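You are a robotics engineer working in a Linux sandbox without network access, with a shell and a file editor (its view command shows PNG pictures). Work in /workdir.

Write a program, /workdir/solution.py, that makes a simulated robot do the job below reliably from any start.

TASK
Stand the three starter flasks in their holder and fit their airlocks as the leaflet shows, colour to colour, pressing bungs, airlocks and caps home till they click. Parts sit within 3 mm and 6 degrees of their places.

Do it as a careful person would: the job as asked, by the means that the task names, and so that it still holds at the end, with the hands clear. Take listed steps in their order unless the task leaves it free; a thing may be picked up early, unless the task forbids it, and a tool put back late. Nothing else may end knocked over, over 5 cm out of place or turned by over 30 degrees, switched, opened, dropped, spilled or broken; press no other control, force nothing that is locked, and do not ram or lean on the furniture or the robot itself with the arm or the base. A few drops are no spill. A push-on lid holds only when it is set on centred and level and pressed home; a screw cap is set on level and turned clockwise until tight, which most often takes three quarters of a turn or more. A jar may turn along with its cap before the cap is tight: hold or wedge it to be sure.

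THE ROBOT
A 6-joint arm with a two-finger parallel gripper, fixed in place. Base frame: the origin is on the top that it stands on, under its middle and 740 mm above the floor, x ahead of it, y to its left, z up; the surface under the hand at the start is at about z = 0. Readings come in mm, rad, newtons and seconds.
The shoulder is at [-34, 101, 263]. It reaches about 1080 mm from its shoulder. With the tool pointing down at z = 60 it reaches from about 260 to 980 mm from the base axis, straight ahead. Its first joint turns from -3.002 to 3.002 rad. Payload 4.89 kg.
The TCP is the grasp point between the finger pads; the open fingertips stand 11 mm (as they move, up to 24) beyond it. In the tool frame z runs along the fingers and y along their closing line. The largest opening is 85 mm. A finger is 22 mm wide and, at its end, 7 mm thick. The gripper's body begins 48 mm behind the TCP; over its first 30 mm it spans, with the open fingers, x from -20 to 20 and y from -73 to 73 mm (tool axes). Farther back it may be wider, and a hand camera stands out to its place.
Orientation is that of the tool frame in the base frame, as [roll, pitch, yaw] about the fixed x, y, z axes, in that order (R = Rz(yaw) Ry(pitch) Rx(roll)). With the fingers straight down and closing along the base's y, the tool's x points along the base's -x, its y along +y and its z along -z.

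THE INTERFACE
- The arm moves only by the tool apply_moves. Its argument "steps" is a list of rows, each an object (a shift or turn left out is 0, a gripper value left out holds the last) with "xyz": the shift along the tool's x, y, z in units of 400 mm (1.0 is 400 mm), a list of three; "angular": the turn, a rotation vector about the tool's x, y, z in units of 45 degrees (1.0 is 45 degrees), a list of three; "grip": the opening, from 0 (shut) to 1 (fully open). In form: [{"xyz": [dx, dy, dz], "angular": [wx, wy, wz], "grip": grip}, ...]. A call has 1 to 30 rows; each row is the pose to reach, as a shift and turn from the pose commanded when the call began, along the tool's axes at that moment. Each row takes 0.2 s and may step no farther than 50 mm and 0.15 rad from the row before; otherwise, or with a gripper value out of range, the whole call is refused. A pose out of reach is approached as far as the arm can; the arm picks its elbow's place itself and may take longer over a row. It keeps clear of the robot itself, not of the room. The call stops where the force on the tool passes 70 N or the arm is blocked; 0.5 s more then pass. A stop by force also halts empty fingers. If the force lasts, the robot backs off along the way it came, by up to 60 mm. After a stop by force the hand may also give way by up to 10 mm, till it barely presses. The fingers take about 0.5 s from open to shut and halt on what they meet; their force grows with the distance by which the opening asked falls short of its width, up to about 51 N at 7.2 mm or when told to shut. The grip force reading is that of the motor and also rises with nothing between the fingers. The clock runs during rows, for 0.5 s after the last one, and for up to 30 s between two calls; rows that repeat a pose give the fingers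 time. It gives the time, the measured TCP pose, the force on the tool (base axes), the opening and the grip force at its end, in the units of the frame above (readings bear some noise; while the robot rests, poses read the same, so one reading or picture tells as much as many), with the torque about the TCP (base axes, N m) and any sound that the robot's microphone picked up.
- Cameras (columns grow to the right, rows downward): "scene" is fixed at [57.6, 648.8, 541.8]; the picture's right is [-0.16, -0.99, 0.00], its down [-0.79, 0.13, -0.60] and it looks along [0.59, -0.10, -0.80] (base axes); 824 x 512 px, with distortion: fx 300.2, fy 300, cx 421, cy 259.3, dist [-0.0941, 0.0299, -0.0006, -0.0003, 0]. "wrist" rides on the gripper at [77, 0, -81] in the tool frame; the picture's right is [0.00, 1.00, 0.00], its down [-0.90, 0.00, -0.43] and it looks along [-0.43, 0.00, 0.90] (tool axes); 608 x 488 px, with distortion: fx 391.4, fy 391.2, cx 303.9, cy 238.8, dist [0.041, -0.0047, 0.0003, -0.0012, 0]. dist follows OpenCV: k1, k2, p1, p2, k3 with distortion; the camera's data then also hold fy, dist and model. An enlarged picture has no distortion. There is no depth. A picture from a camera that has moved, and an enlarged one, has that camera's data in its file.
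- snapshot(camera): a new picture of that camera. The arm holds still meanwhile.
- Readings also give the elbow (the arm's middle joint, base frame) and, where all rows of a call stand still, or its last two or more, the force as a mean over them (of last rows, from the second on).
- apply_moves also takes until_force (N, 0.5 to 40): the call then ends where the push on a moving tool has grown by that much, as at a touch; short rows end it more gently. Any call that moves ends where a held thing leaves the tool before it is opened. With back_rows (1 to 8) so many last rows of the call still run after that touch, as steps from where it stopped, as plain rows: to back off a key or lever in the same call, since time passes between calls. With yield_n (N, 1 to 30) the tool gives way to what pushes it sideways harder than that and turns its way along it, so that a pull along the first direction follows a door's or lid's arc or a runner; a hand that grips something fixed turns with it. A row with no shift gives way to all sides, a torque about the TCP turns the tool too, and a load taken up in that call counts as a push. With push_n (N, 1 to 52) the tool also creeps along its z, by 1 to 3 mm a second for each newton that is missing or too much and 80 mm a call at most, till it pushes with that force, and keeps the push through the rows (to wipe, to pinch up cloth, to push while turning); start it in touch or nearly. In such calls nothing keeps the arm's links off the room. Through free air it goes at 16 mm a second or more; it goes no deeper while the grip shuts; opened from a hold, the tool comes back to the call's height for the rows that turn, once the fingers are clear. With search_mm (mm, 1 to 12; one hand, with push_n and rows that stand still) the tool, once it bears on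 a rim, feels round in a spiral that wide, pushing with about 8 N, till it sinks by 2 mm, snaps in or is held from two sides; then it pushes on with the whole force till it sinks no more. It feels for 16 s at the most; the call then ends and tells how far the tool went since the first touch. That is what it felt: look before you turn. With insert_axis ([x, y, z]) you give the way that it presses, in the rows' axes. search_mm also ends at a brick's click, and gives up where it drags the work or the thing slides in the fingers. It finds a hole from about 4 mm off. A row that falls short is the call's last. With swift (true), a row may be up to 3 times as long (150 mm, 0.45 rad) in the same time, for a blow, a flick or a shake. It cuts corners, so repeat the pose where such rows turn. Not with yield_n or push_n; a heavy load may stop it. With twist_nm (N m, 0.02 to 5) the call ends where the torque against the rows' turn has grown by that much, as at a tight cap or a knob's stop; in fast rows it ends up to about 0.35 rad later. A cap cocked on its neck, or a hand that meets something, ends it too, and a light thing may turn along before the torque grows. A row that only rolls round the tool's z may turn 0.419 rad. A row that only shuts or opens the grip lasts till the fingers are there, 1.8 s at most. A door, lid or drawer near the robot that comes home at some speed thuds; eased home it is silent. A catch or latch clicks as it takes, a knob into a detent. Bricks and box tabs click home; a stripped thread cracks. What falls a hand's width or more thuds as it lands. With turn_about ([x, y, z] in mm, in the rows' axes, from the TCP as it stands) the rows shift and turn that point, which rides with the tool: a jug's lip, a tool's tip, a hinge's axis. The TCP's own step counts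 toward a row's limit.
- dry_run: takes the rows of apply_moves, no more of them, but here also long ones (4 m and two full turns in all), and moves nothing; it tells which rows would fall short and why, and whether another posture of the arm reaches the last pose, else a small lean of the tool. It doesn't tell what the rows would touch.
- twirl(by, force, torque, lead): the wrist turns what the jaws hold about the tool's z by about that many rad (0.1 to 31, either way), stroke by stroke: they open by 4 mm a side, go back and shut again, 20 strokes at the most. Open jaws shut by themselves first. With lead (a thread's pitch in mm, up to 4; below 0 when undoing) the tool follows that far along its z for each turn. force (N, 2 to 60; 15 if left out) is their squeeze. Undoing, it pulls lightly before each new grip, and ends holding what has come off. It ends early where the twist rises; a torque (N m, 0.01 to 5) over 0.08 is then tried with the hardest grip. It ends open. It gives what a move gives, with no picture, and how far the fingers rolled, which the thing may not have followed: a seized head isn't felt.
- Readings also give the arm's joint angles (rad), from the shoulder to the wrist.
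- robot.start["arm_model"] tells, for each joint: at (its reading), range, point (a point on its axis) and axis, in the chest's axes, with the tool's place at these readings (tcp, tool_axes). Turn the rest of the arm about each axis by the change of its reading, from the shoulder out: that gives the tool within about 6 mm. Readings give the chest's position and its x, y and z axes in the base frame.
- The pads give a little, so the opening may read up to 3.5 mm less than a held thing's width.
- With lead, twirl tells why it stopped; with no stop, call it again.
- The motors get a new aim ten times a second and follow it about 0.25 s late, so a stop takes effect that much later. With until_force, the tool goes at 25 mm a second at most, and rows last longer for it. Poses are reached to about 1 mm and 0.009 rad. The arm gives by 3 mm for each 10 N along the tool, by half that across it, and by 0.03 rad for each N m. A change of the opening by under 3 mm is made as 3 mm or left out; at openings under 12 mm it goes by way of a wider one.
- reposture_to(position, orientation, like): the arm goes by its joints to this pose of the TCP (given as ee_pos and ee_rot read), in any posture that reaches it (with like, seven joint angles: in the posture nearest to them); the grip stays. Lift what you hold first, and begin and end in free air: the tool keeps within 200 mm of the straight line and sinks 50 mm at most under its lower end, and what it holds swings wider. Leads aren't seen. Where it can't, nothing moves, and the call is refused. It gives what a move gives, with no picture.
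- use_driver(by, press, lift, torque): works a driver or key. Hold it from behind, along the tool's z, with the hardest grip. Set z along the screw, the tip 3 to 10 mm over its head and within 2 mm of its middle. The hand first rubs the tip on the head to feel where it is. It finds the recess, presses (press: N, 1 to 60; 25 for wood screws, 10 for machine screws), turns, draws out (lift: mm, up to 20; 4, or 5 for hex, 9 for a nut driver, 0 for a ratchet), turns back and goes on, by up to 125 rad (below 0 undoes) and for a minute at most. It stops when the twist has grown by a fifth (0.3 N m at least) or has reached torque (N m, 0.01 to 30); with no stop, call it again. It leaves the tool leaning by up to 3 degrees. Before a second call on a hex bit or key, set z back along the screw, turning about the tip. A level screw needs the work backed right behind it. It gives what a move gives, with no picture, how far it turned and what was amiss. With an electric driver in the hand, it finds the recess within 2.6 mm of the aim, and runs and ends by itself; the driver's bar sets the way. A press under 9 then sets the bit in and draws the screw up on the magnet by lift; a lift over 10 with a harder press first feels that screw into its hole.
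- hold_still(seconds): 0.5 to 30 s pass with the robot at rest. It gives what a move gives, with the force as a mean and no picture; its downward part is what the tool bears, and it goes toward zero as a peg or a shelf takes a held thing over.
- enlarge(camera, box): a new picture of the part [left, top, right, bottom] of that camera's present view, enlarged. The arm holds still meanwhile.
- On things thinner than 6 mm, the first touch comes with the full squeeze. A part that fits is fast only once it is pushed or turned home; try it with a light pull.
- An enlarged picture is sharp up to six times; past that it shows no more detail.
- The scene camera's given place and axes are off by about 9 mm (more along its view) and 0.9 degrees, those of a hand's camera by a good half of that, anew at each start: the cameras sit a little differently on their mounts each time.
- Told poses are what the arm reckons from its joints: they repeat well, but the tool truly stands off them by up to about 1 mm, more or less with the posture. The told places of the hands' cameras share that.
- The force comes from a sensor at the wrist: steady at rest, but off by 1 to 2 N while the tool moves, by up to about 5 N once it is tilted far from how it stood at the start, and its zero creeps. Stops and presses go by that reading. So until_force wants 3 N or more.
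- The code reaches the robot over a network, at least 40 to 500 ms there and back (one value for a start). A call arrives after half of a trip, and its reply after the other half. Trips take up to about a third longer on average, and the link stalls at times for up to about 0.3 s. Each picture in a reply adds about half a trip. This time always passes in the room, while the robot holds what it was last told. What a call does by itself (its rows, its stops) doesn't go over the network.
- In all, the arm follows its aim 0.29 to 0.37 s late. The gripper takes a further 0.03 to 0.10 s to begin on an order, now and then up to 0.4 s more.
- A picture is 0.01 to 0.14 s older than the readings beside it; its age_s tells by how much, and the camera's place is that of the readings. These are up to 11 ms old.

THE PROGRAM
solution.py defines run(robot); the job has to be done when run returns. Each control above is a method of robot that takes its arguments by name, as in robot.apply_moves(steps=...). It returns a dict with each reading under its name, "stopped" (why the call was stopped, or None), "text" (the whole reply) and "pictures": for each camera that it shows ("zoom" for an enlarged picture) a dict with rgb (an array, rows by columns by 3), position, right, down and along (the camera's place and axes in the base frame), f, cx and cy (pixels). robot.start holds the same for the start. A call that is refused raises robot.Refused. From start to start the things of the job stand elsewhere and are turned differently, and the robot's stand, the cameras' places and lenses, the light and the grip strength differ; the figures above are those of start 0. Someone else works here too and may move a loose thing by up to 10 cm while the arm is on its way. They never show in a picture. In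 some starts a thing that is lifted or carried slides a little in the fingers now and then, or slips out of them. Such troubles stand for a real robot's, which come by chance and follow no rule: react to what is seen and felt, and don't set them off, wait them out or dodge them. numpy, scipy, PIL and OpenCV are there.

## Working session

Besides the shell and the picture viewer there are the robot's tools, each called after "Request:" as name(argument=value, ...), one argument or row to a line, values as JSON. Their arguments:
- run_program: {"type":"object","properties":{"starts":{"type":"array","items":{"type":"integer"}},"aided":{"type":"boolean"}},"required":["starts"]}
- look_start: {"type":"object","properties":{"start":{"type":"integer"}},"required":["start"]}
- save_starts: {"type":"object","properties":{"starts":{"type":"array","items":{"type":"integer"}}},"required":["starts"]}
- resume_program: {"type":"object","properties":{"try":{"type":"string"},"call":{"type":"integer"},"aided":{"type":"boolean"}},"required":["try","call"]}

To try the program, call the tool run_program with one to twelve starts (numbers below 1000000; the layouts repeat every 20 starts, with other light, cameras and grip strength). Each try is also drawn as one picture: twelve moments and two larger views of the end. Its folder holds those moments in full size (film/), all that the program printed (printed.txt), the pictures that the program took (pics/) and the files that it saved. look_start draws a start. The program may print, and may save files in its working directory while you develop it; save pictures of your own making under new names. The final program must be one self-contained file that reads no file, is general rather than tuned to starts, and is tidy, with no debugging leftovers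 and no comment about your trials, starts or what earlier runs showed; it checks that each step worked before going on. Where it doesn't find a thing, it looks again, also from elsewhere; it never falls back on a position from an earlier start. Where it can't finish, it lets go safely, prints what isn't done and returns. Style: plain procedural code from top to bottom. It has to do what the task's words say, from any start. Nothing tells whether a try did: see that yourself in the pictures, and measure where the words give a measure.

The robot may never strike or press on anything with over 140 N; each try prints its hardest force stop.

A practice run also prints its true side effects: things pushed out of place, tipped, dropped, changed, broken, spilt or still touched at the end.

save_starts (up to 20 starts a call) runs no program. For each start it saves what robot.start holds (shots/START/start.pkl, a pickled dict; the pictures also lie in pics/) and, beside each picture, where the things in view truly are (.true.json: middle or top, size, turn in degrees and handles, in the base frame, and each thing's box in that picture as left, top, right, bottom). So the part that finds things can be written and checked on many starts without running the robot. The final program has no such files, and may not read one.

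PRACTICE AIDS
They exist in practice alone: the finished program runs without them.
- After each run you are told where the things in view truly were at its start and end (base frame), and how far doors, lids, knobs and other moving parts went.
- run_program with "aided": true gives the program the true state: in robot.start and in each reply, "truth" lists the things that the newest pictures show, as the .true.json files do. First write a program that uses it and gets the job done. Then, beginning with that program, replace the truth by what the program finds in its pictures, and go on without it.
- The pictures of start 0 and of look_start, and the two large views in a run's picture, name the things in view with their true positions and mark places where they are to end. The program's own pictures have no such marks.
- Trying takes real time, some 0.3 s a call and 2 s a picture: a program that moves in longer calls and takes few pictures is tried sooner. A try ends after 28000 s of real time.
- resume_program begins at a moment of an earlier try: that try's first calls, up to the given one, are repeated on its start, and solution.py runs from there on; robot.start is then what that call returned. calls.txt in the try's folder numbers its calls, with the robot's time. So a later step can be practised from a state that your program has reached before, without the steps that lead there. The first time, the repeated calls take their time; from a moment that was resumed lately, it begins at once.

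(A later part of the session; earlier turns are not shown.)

Request:
run_program(
  starts=[1094,1095,1098,1099,1100,1104],
  aided=true,
)

```text
start 1094: the program ran to its end; ended at 479 s after 316 calls; force stops 0; side effects: none; picture: runs/103_start1094/film.png
truly, at the start (base frame, mm): red taped flask middle [280.0, 293.0, 70.0], turned -144.0 degrees; white airlock bell middle [39.0, 632.0, 21.0], turned -114.0 degrees; yellow taped flask middle [10.0, 472.0, 70.0], turned 58.0 degrees; white airlock bell middle [17.0, 562.0, 21.0], turned -154.0 degrees; blue taped flask middle [126.0, 236.0, 70.0], turned 70.0 degrees; white airlock bell middle [279.0, 775.0, 21.0], turned -34.0 degrees; red bung middle [75.0, 934.0, 16.0], turned -167.0 degrees; red banded airlock middle [164.0, 646.0, 25.0], turned -125.0 degrees; red dust cap middle [111.0, 787.0, 6.0], turned 4.0 degrees; yellow bung middle [191.0, 808.0, 16.0], turned -64.0 degrees; yellow banded airlock middle [324.0, 659.0, 17.0], turned 38.0 degrees; yellow dust cap middle [-148.0, 853.0, 6.0], turned 8.0 degrees; blue bung middle [163.0, 914.0, 16.0], turned -62.0 degrees; blue banded airlock middle [32.0, 766.0, 17.0], turned -172.0 degrees; blue dust cap middle [375.0, 812.0, 6.0], turned -44.0 degrees; airlock leaflet middle [-179.0, 493.0, 133.0], turned 95.0 degrees
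truly, at the end (base frame, mm): red taped flask middle [145.0, 433.0, 76.0], turned -117.0 degrees; white airlock bell middle [139.0, 551.0, 187.0], turned -116.0 degrees; yellow taped flask middle [142.0, 544.0, 78.0], turned 59.0 degrees; white airlock bell middle [146.0, 433.0, 185.0], turned -179.0 degrees; blue taped flask middle [143.0, 648.0, 76.0], turned 147.0 degrees; white airlock bell middle [144.0, 649.0, 185.0], turned -28.0 degrees; red bung middle [145.0, 433.0, 142.0], turned -99.0 degrees; red banded airlock middle [145.0, 433.0, 177.0], turned -134.0 degrees; red dust cap middle [145.0, 433.0, 221.0], turned -11.0 degrees; yellow bung middle [139.0, 548.0, 144.0], turned -65.0 degrees; yellow banded airlock middle [137.0, 550.0, 179.0], turned -15.0 degrees; yellow dust cap middle [135.0, 553.0, 223.0], turned -14.0 degrees; blue bung middle [143.0, 648.0, 142.0], turned -1.0 degrees; blue banded airlock middle [143.0, 648.0, 177.0], turned -40.0 degrees; blue dust cap middle [143.0, 648.0, 221.0], turned -36.0 degrees
empty None
empty None
empty None
END red tilt 0 [6.0, 146.0] centre in holder [ 1.  -1.2 76. ] est [-0.  -2.4 76.2]
END yellow tilt 4 [4.0, 153.0] centre in holder [ 4.   1.8 78. ] est [ 3.4  1.1 78.4]
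END blue tilt 0 [6.0, 146.0] centre in holder [ 0.   0.8 76. ] est [-0.1  0.1 75.8]
cpu 71
All three flasks stand in the holder with their airlocks fitted.

start 1095: the program ran to its end; ended at 742 s after 458 calls; force stops 0; side effects: none; picture: runs/103_start1095/film.png
truly, at the start (base frame, mm): red taped flask middle [444.0, 386.0, 70.0], turned -63.0 degrees; white airlock bell middle [134.0, 963.0, 21.0], turned 99.0 degrees; yellow taped flask middle [115.0, 438.0, 70.0], turned 105.0 degrees; white airlock bell middle [330.0, 546.0, 21.0], turned -143.0 degrees; blue taped flask middle [264.0, 170.0, 70.0], turned 116.0 degrees; white airlock bell middle [102.0, 708.0, 21.0], turned -54.0 degrees; red bung middle [181.0, 846.0, 16.0], turned -90.0 degrees; red banded airlock middle [-36.0, 870.0, 17.0], turned -174.0 degrees; red dust cap middle [106.0, 624.0, 6.0], turned -146.0 degrees; yellow bung middle [314.0, 918.0, 16.0], turned 63.0 degrees; yellow banded airlock middle [228.0, 631.0, 25.0], turned 110.0 degrees; yellow dust cap middle [161.0, 779.0, 6.0], turned -161.0 degrees; blue bung middle [121.0, 540.0, 16.0], turned 143.0 degrees; blue banded airlock middle [348.0, 780.0, 17.0], turned 113.0 degrees; blue dust cap middle [442.0, 837.0, 6.0], turned -21.0 degrees
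truly, at the end (base frame, mm): red taped flask middle [242.0, 435.0, 76.0], turned -43.0 degrees; white airlock bell middle [240.0, 1037.0, 10.0], turned -154.0 degrees; yellow taped flask middle [239.0, 545.0, 78.0], turned 103.0 degrees; white airlock bell middle [240.0, 649.0, 185.0], turned -132.0 degrees; blue taped flask middle [240.0, 650.0, 76.0], turned -150.0 degrees; white airlock bell middle [242.0, 435.0, 185.0], turned -82.0 degrees; red bung middle [242.0, 435.0, 142.0], turned -115.0 degrees; red banded airlock middle [242.0, 435.0, 177.0], turned 35.0 degrees; red dust cap middle [242.0, 435.0, 221.0], turned -175.0 degrees; yellow bung middle [236.0, 549.0, 144.0], turned 109.0 degrees; yellow banded airlock middle [234.0, 551.0, 179.0], turned -8.0 degrees; yellow dust cap middle [161.0, 779.0, 6.0], turned -161.0 degrees; blue bung middle [240.0, 650.0, 142.0], turned 135.0 degrees; blue banded airlock middle [240.0, 650.0, 177.0], turned -14.0 degrees; blue dust cap middle [240.0, 650.0, 221.0], turned 39.0 degrees
empty None
empty None
empty None
bell: the fingers did not take it
bell: it was not found
bell: it was not found
bell: it was not found
bell: it was not found
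bell: it was not found
bell: it was not found
bell: it was not found
bell: it was not found
bell: it was not found
END red tilt 0 [6.0, 146.0] centre in holder [ 2.3 -1.6 76. ] est [ 2.  -0.2 75.8]
END yellow tilt 4 [4.0, 152.0] centre in holder [ 4.3  1.2 78. ] est [ 4.2  1.7 78.3]
END blue tilt 0 [6.0, 146.0] centre in holder [ 1.3  0.  76. ] est [ 0.9  0.9 75.7]
cpu 109
Not done: yellow bell, yellow cap

start 1098: the program ran to its end; ended at 620 s after 424 calls; force stops 0; side effects: none; picture: runs/103_start1098/film.png
truly, at the start (base frame, mm): red taped flask middle [298.0, 501.0, 70.0], turned -26.0 degrees; white airlock bell middle [148.0, 751.0, 21.0], turned -94.0 degrees; yellow taped flask middle [-9.0, 361.0, 70.0], turned 6.0 degrees; white airlock bell middle [184.0, 855.0, 21.0], turned -180.0 degrees; blue taped flask middle [134.0, 172.0, 70.0], turned 64.0 degrees; white airlock bell middle [-24.0, 537.0, 21.0], turned -44.0 degrees; red bung middle [46.0, 877.0, 16.0], turned -12.0 degrees; red banded airlock middle [-164.0, 730.0, 17.0], turned 119.0 degrees; red dust cap middle [273.0, 667.0, 6.0], turned 1.0 degrees; yellow bung middle [200.0, 797.0, 16.0], turned -7.0 degrees; yellow banded airlock middle [-35.0, 832.0, 55.0], turned 95.0 degrees; yellow dust cap middle [-11.0, 606.0, 6.0], turned -39.0 degrees; blue bung middle [19.0, 474.0, 16.0], turned 95.0 degrees; blue banded airlock middle [363.0, 725.0, 17.0], turned 17.0 degrees; blue dust cap middle [276.0, 823.0, 6.0], turned -136.0 degrees
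truly, at the end (base frame, mm): red taped flask middle [143.0, 383.0, 76.0], turned -19.0 degrees; white airlock bell middle [142.0, 598.0, 185.0], turned -101.0 degrees; yellow taped flask middle [141.0, 494.0, 79.0], turned -104.0 degrees; white airlock bell middle [138.0, 502.0, 187.0], turned -175.0 degrees; blue taped flask middle [142.0, 598.0, 76.0], turned -36.0 degrees; white airlock bell middle [143.0, 382.0, 185.0], turned -160.0 degrees; red bung middle [143.0, 383.0, 142.0], turned -34.0 degrees; red banded airlock middle [143.0, 383.0, 177.0], turned 161.0 degrees; red dust cap middle [143.0, 383.0, 221.0], turned -89.0 degrees; yellow bung middle [138.0, 498.0, 145.0], turned -7.0 degrees; yellow banded airlock middle [137.0, 500.0, 180.0], turned 73.0 degrees; yellow dust cap middle [134.0, 503.0, 223.0], turned -46.0 degrees; blue bung middle [142.0, 598.0, 142.0], turned 91.0 degrees; blue banded airlock middle [142.0, 598.0, 177.0], turned 29.0 degrees; blue dust cap middle [142.0, 598.0, 221.0], turned -128.0 degrees
yellow flask: the arm was stopped on its way (stopped in row 6: the held thing left the tool; the commanded pose is now the measured one)
red flask: it slipped from the fingers
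empty None
empty None
empty None
END red tilt 0 [6.0, 146.0] centre in holder [ 1.3 -0.5 76. ] est [ 0.3  0.3 76. ]
END yellow tilt 5 [4.0, 153.0] centre in holder [ 4.3  1.5 79. ] est [ 3.2  0.8 78.8]
END blue tilt 0 [6.0, 146.0] centre in holder [ 0.3  0.6 76. ] est [-0.2  0.6 75.9]
cpu 82
All three flasks stand in the holder with their airlocks fitted.

start 1099: the program ran to its end; ended at 572 s after 372 calls; force stops 0; side effects: none; picture: runs/103_start1099/film.png
truly, at the start (base frame, mm): red taped flask middle [184.0, 307.0, 70.0], turned -8.0 degrees; white airlock bell middle [147.0, 768.0, 21.0], turned -46.0 degrees; yellow taped flask middle [361.0, 371.0, 70.0], turned -40.0 degrees; white airlock bell middle [16.0, 680.0, 21.0], turned -5.0 degrees; blue taped flask middle [56.0, 205.0, 70.0], turned 127.0 degrees; white airlock bell middle [243.0, 776.0, 21.0], turned 59.0 degrees; red bung middle [434.0, 830.0, 16.0], turned 86.0 degrees; red banded airlock middle [263.0, 933.0, 17.0], turned -27.0 degrees; red dust cap middle [381.0, 551.0, 6.0], turned 50.0 degrees; yellow bung middle [328.0, 829.0, 16.0], turned -52.0 degrees; yellow banded airlock middle [107.0, 470.0, 23.0], turned 167.0 degrees; yellow dust cap middle [411.0, 710.0, 6.0], turned 67.0 degrees; blue bung middle [122.0, 925.0, 16.0], turned 131.0 degrees; blue banded airlock middle [204.0, 668.0, 25.0], turned 5.0 degrees; blue dust cap middle [-154.0, 739.0, 6.0], turned -42.0 degrees
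truly, at the end (base frame, mm): red taped flask middle [193.0, 433.0, 76.0], turned 24.0 degrees; white airlock bell middle [193.0, 647.0, 185.0], turned -52.0 degrees; yellow taped flask middle [191.0, 543.0, 78.0], turned -9.0 degrees; white airlock bell middle [184.0, 550.0, 187.0], turned -23.0 degrees; blue taped flask middle [193.0, 647.0, 76.0], turned 31.0 degrees; white airlock bell middle [193.0, 434.0, 185.0], turned 50.0 degrees; red bung middle [193.0, 433.0, 142.0], turned 176.0 degrees; red banded airlock middle [193.0, 433.0, 177.0], turned -52.0 degrees; red dust cap middle [193.0, 433.0, 221.0], turned 57.0 degrees; yellow bung middle [188.0, 547.0, 144.0], turned -44.0 degrees; yellow banded airlock middle [186.0, 549.0, 179.0], turned -27.0 degrees; yellow dust cap middle [183.0, 552.0, 223.0], turned 82.0 degrees; blue bung middle [193.0, 647.0, 142.0], turned 61.0 degrees; blue banded airlock middle [193.0, 647.0, 177.0], turned -136.0 degrees; blue dust cap middle [193.0, 647.0, 221.0], turned -34.0 degrees
empty None
empty None
empty None
END red tilt 0 [6.0, 146.0] centre in holder [ 0.6  0.1 76. ] est [ 0.4 -0.4 75.1]
END yellow tilt 4 [4.0, 153.0] centre in holder [ 2.7  2.  78. ] est [ 3.   2.  78.5]
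END blue tilt 0 [6.0, 146.0] centre in holder [-1.4 -0.  76. ] est [-0.4 -0.1 75.6]
cpu 72
All three flasks stand in the holder with their airlocks fitted.

start 1100: the program ran to its end; ended at 654 s after 364 calls; force stops 0; side effects: none; picture: runs/103_start1100/film.png
truly, at the start (base frame, mm): red taped flask middle [356.0, 444.0, 70.0], turned -66.0 degrees; white airlock bell middle [352.0, 734.0, 21.0], turned -94.0 degrees; yellow taped flask middle [47.0, 235.0, 70.0], turned -85.0 degrees; white airlock bell middle [188.0, 726.0, 21.0], turned 113.0 degrees; blue taped flask middle [353.0, 239.0, 70.0], turned -109.0 degrees; white airlock bell middle [250.0, 835.0, 21.0], turned 175.0 degrees; red bung middle [305.0, 884.0, 16.0], turned -151.0 degrees; red banded airlock middle [27.0, 585.0, 17.0], turned -156.0 degrees; red dust cap middle [115.0, 711.0, 6.0], turned 88.0 degrees; yellow bung middle [124.0, 875.0, 16.0], turned -176.0 degrees; yellow banded airlock middle [66.0, 434.0, 17.0], turned -171.0 degrees; yellow dust cap middle [179.0, 781.0, 6.0], turned -75.0 degrees; blue bung middle [88.0, 615.0, 16.0], turned -131.0 degrees; blue banded airlock middle [195.0, 612.0, 25.0], turned -57.0 degrees; blue dust cap middle [190.0, 852.0, 6.0], turned 75.0 degrees
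truly, at the end (base frame, mm): red taped flask middle [193.0, 381.0, 76.0], turned -63.0 degrees; white airlock bell middle [190.0, 600.0, 185.0], turned -87.0 degrees; yellow taped flask middle [190.0, 495.0, 78.0], turned -31.0 degrees; white airlock bell middle [187.0, 503.0, 187.0], turned 112.0 degrees; blue taped flask middle [190.0, 599.0, 76.0], turned -56.0 degrees; white airlock bell middle [194.0, 381.0, 185.0], turned 156.0 degrees; red bung middle [193.0, 381.0, 142.0], turned -54.0 degrees; red banded airlock middle [193.0, 381.0, 177.0], turned 23.0 degrees; red dust cap middle [193.0, 381.0, 221.0], turned 63.0 degrees; yellow bung middle [188.0, 499.0, 144.0], turned 176.0 degrees; yellow banded airlock middle [186.0, 501.0, 179.0], turned -26.0 degrees; yellow dust cap middle [185.0, 504.0, 223.0], turned -104.0 degrees; blue bung middle [190.0, 599.0, 142.0], turned -134.0 degrees; blue banded airlock middle [190.0, 599.0, 177.0], turned -31.0 degrees; blue dust cap middle [190.0, 599.0, 221.0], turned 68.0 degrees
red flask: it slipped from the fingers
red flask: the fingers did not take it
red flask: it slipped from the fingers
empty None
empty None
empty None
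END red tilt 0 [6.0, 146.0] centre in holder [-2.3 -2.4 76. ] est [-1.3 -2.5 76.2]
END yellow tilt 4 [4.0, 153.0] centre in holder [ 3.7  0.4 78. ] est [ 4.6  0.4 78.3]
END blue tilt 0 [6.0, 146.0] centre in holder [-0.3  0.2 76. ] est [ 0.6  0.3 76.2]
cpu 77
All three flasks stand in the holder with their airlocks fitted.

start 1104: the program ran to its end; ended at 570 s after 355 calls; force stops 0; side effects: none; picture: runs/103_start1104/film.png
truly, at the start (base frame, mm): red taped flask middle [1006.0, -309.0, 70.0], turned -111.0 degrees; white airlock bell middle [372.0, -313.0, 21.0], turned -36.0 degrees; yellow taped flask middle [838.0, -378.0, 70.0], turned -21.0 degrees; white airlock bell middle [405.0, -500.0, 21.0], turned 10.0 degrees; blue taped flask middle [1009.0, -155.0, 70.0], turned -78.0 degrees; white airlock bell middle [573.0, -280.0, 21.0], turned -109.0 degrees; red bung middle [526.0, -82.0, 16.0], turned 104.0 degrees; red banded airlock middle [471.0, -206.0, 17.0], turned 95.0 degrees; red dust cap middle [479.0, -286.0, 6.0], turned 59.0 degrees; yellow bung middle [733.0, -380.0, 16.0], turned -132.0 degrees; yellow banded airlock middle [659.0, -248.0, 25.0], turned -127.0 degrees; yellow dust cap middle [635.0, -88.0, 6.0], turned 29.0 degrees; blue bung middle [724.0, -70.0, 16.0], turned -85.0 degrees; blue banded airlock middle [448.0, -367.0, 17.0], turned -107.0 degrees; blue dust cap middle [391.0, -573.0, 6.0], turned 86.0 degrees; airlock stand middle [455.0, -422.0, 18.0], turned -180.0 degrees
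truly, at the end (base frame, mm): red taped flask middle [869.0, -257.0, 76.0], turned -164.0 degrees; white airlock bell middle [750.0, -267.0, 187.0], turned -9.0 degrees; yellow taped flask middle [757.0, -259.0, 78.0], turned -9.0 degrees; white airlock bell middle [870.0, -258.0, 185.0], turned 49.0 degrees; blue taped flask middle [652.0, -257.0, 76.0], turned 167.0 degrees; white airlock bell middle [653.0, -257.0, 185.0], turned -100.0 degrees; red bung middle [869.0, -257.0, 142.0], turned 105.0 degrees; red banded airlock middle [869.0, -257.0, 177.0], turned 115.0 degrees; red dust cap middle [869.0, -257.0, 221.0], turned 81.0 degrees; yellow bung middle [753.0, -263.0, 144.0], turned -121.0 degrees; yellow banded airlock middle [751.0, -265.0, 179.0], turned 143.0 degrees; yellow dust cap middle [749.0, -268.0, 223.0], turned 14.0 degrees; blue bung middle [652.0, -257.0, 142.0], turned -99.0 degrees; blue banded airlock middle [652.0, -257.0, 177.0], turned 175.0 degrees; blue dust cap middle [652.0, -257.0, 221.0], turned 109.0 degrees
empty None
empty None
empty None
END red tilt 0 [6.0, 146.0] centre in holder [-0.2 -0.2 76. ] est [-1.8 -0.3 74.2]
END yellow tilt 4 [4.0, 153.0] centre in holder [ 3.8  1.8 78. ] est [ 3.   2.2 77. ]
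END blue tilt 0 [6.0, 146.0] centre in holder [ 0.8 -0.2 76. ] est [ 0.4  0.  74.1]
cpu 66
All three flasks stand in the holder with their airlocks fitted.
```

```bash
cd /workdir; for r in runs/103*; do echo $r $(grep "CIRC 4" $r/full.txt | cut -c10-); grep -E "OFFSET|WALK" $r/full.txt | grep -v None | cut -c1-90; done
```

```text
runs/103_start1094 0.45 0.31 0.26 1.6 1.56 1.62
  OFFSET blue 223 [ 1.   0.8 -0. ] 1.3 true [1. 1. 0.]
  OFFSET yellow 241 [1.6 0.4 0.1] 1.6 true [1.4 0.5 0. ]
  OFFSET red 264 [ 1.   0.4 -0. ] 1.1 true [2. 0. 0.]
runs/103_start1095 0.4 0.29 0.26 1.32 1.4
  OFFSET blue 233 [ 0.  -0.6 -0. ] 0.6 true [ 0. -1.  0.]
  OFFSET red 424 [ 0.4  0.  -0. ] 0.4 true [1. 0. 0.]
runs/103_start1098 0.43 0.29 0.28 1.55 1.57 1.56
  OFFSET blue 325 [-0.4  0.4 -0. ] 0.6 true [-0. -0.  0.]
  OFFSET yellow 353 [ 0.6  1.4 -0.1] 1.5 true [1.4 1.4 0. ]
  OFFSET red 372 [ 0.2 -0.2 -0. ] 0.3 true [-0.  0.  0.]
runs/103_start1099 0.37 0.23 0.27 1.48 1.5 1.51 1.46 1.43
  OFFSET blue 250 [ 0.2 -0.2 -0. ] 0.3 true [0. 0. 0.]
  OFFSET yellow 270 [-2.2  2.8 -0.3] 3.6 true [-2.6  2.6  0. ]
  WALK yellow from [-3.6 -0. ] moved [1.4 2.2] finger y at 14 F [-0.9  0.7  2.6]
  OFFSET yellow 283 [ 0.4  3.  -0.1] 3.0 true [0.4 2.6 0. ]
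  WALK yellow from [-3.  0.] moved [ 2.8 -1. ] finger y at 166 F [-0.7  1.   3.9]
  OFFSET yellow 295 [-1.   0.4 -0.1] 1.1 true [-0.6  0.6  0. ]
  OFFSET red 314 [-0.2  1.  -0. ] 1.0 true [0. 1. 0.]
runs/103_start1100 0.38 0.28 0.25 1.43 1.42 1.41
  OFFSET blue 256 [ 0.6  1.8 -0. ] 1.9 true [1. 1. 0.]
  OFFSET yellow 281 [ 0.8  1.2 -0. ] 1.4 true [1.3 0.5 0. ]
  OFFSET red 305 [-0.   0.6  0. ] 0.6 true [-0.  1.  0.]
runs/103_start1104 0.26 0.26 0.39 1.42 1.48 1.48
  OFFSET red 238 [ 1.  -0.6 -0. ] 1.2 true [ 1. -0.  0.]
  OFFSET yellow 267 [-0.8 -1.6 -0.1] 1.8 true [-0.5 -1.5  0. ]
  OFFSET blue 300 [ 1.4  0.2 -0. ] 1.4 true [1. 0. 0.]
```

```bash
cd /workdir; n=$(grep -n "== fit bell yellow" runs/103_start1095/full.txt | head -1 | cut -d: -f1); sed -n "$((n-3)),$((n+26))p" runs/103_start1095/full.txt | cut -c1-210
```

```text
  OFFSET blue 233 [ 0.  -0.6 -0. ] 0.6 true [ 0. -1.  0.]
  done NO CLICK [bell est [239.4 649.1 184.6] tilt 0.0 err [-0.6  0.1 -0.4] true tilt 0 z [164.0, 206.0]]
  plan bell: lean 36 lowest 33 cost 21+20 open 39.5 away [-29.1 -29.1  56.6]
== fit bell yellow call 233 t 396.2 cpu 62
  plan bell: lean 36 lowest 33 cost 21+20 open 39.5 away [-29.1 -29.1  56.6]
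    234 t402.6 n19  p [ 98.6 927.1 114.9] off [-0.1  0.7 -0.5] F [ 0.9  2.  -0.9] T [-0.12, 0.09, -0.08] w 40.1  
  look 235: moved 0 [bell est [132.2 961.1  21. ] tilt 0.0 err [-1.8 -1.9  0. ] true tilt 0 z [0.0, 42.0]]
    236 t403.9 n2  p [112.4 941.   87.8] off [ 0.3  0.8 -0.1] F [ 0.9  1.8 -0.5] T [-0.13, 0.1, -0.07] w 40.1  
    237 t406.0 n2 {'until_force': 8} p [126.2 954.8  58.7] off [ 0.8  1.1 -0.2] F [ 0.5  1.7 -0.3] T [-0.13, 0.09, -0.08] w 40.1  
    238 t407.4 n1  p [126.1 954.7  58.5] off [ 0.7  1.  -0.4] F [ 0.   2.2 -0.1] T [-0.21, 0.05, -0.15] w 0.0  
    239 t408.5 n1  p [126.1 954.7  58.4] off [ 0.7  1.  -0.5] F [-0.3  2.2  0.1] T [-0.22, 0.02, -0.17] w 40.1  
  RECOVER bell 239 [126.1 954.7  58.4] 40.1
    240 t410.2 n5  p [ 96.4 925.5 115.3] off [ 0.1  0.9 -0.2] F [ 0.1  2.2 -0.7] T [-0.17, 0.02, -0.16] w 40.1  
  SEARCH bell 240
    241 t414.9 n15  p [144.4 904.6 296.6] off [-0.4  0.4 -0.1] F [-0.7  0.8 -0.4] T [-0.09, -0.08, -0.04] w 40.1  
    243 t417.6 n9  p [ 55.8 888.2 217.7] off [-0.1  0.5 -1.2] F [ 0.6  1.  -0.3] T [-0.1, 0.11, 0.0] w 40.1  
    245 t420.5 n8  p [157.5 803.2 301.1] off [-0.2  0.8 -0.7] F [ 0.6  0.5 -0.2] T [-0.05, 0.08, 0.03] w 40.1  
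    247 t423.1 n6  p [-39.1 671.1 333.9] off [-0.3  0.2 -1.1] F [ 0.5  1.2 -0.1] T [-0.15, 0.07, 0.02] w 40.1  
    249 t424.9 n4  p [ 68.1 547.1 377.8] off [-0.3  0.2 -0.8] F [-0.8 -0.6 -0.1] T [0.06, -0.12, 0.01] w 40.1  
    251 t426.7 n4  p [ 23.9 402.8 366.3] off [ 0.3  0.1 -1.3] F [-0.3 -1.9  0.2] T [0.21, -0.04, 0.02] w 40.1  
    253 t429.2 n8  p [370.9 354.6 378.2] off [1.  1.2 0.2] F [-1.3 -1.9  0.4] T [0.22, -0.19, 0.08] w 40.1  
    255 t431.1 n5  p [373.1 514.5 376.7] off [ 0.3  1.6 -0.4] F [-0.4 -1.3 -0.1] T [0.16, -0.07, -0.01] w 40.1  
    257 t433.7 n8  p [408.5 730.  362. ] off [-0.7  1.8 -0.5] F [-1.2 -0.5  0. ] T [0.06, -0.19, -0.09] w 40.1  
  RECOVER bell 258 [409.2 729.4 362. ] 40.1
  SEARCH bell 258
    259 t439.8 n6  p [208.4 878.5 281.2] off [1.  0.8 0.4] F [-0.8 -0.6  0.6] T [0.02, -0.16, -0.08] w 40.1  
    261 t441.9 n6  p [ 55.1 921.8 226.5] off [ 0.5  0.4 -0.5] F [ 0.   1.6 -0.7] T [-0.16, 0.0, -0.07] w 40.1  
    263 t446.3 n11  p [ 74.9 811.6 301.2] off [-0.   0.7 -0.6] F [ 0.1  0.3 -0.1] T [-0.02, 0.02, -0.01] w 40.1  
    265 t448.9 n6  p [190.8 644.9 284.1] off [-0.1  0.8 -0.8] F [-1.9 -0.7  0.5] T [0.03, -0.29, -0.12] w 40.1  
    267 t451.1 n6  p [161.9 571.2 377.8] off [-0.3  0.7 -0.3] F [-0.7 -1.7  0.1] T [0.21, -0.12, -0.05] w 40.1  
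```

```bash
cd /workdir; grep -E "== |settled|done|RECOVER|SEARCH|survey" runs/103_start1100/full.txt | head -24 | cut -c1-190; python tmp/t97.py 103 099 2>&1 | head -8
```

```text
survey [190.4 491.3  -0. ] [-1.3 -2.3  6.7] [ 0.6 -0.1 -0.2] ['leaflet', 'stand'] lost []
== aside blue airlock blue call 20 t 36.2 cpu 37
  done [blue airlock est [373.4 590.4  17. ] tilt 90.0 err [ 0.4  0.4 -0. ] true tilt 90 z [-4.0, 39.0]]
== fit blue flask blue call 34 t 92.0 cpu 41
  settled 49 height 0.44
  done NO CLICK [blue flask est [190.3 598.8  76. ] tilt 0.1 err [0.3 0.8 0. ] true tilt 0 z [6.0, 146.0]]
== fit yellow flask yellow call 53 t 129.3 cpu 43
  settled 69 height 0.62
  done NO CLICK [yellow flask est [187.7 494.5  78.6] tilt 4.7 err [-1.3  0.5 -0.4] true tilt 5 z [5.0, 153.0]]
== fit red flask red call 73 t 171.3 cpu 45
  RECOVER red flask 79 [355.5 444.3 182.8] 0.0
  SEARCH red flask 80
== fit red flask red call 84 t 189.0 cpu 48
  RECOVER red flask 90 [355.  445.1 136.4] 53.3
  SEARCH red flask 91
== fit red flask red call 95 t 207.3 cpu 51
  RECOVER red flask 101 [316.4 395.  181.8] 2.3
  SEARCH red flask 102
== fit red flask red call 106 t 226.6 cpu 54
  settled 119 height 0.78
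  done NO CLICK [red flask est [190.1 383.4  76. ] tilt 0.1 err [-0.9  0.4  0. ] true tilt 0 z [6.0, 146.0]]
== fit blue bung blue call 123 t 255.6 cpu 55
  done clicked [blue bung est [189.6 598.6 142.1] tilt 0.3 err [-0.4  0.6  0.1] true tilt 0 z [126.0, 158.0]]
== fit yellow bung yellow call 140 t 282.6 cpu 56
red 6 [ 0.67 -0.42] [1.37 0.9 ] norms [1.03 1.03 1.03 1.03 2.46 3.09]
blue 6 [0.33 0.92] [0.94 1.34] norms [0.25 0.25 0.75 1.03 2.93 3.4 ]
H 16 [0.13 0.34 0.03] [0.76 0.98 0.06] norms [0.36 0.44 0.47 0.6  0.82 0.87 0.91 1.03 1.21 1.24 1.39 1.77 2.67 2.68]
bellred 6 [-0.17 -0.17] [0.69 0.69] norms [0.   1.   1.   1.   1.   1.41]
bellblue 6 [ 0.   -0.17] [0.82 0.37] norms [0.   0.   1.   1.   1.   1.41]
bellyellow 5 [ 0.89 -0.44] [0.46 1.59] norms [1.52 1.59 1.87 2.12 2.41]
[[ 3.    1.   -1.    1.    1.   -1.  ]
 [ 0.75 -2.25 -0.25 -0.25 -0.25 -0.25]]
```

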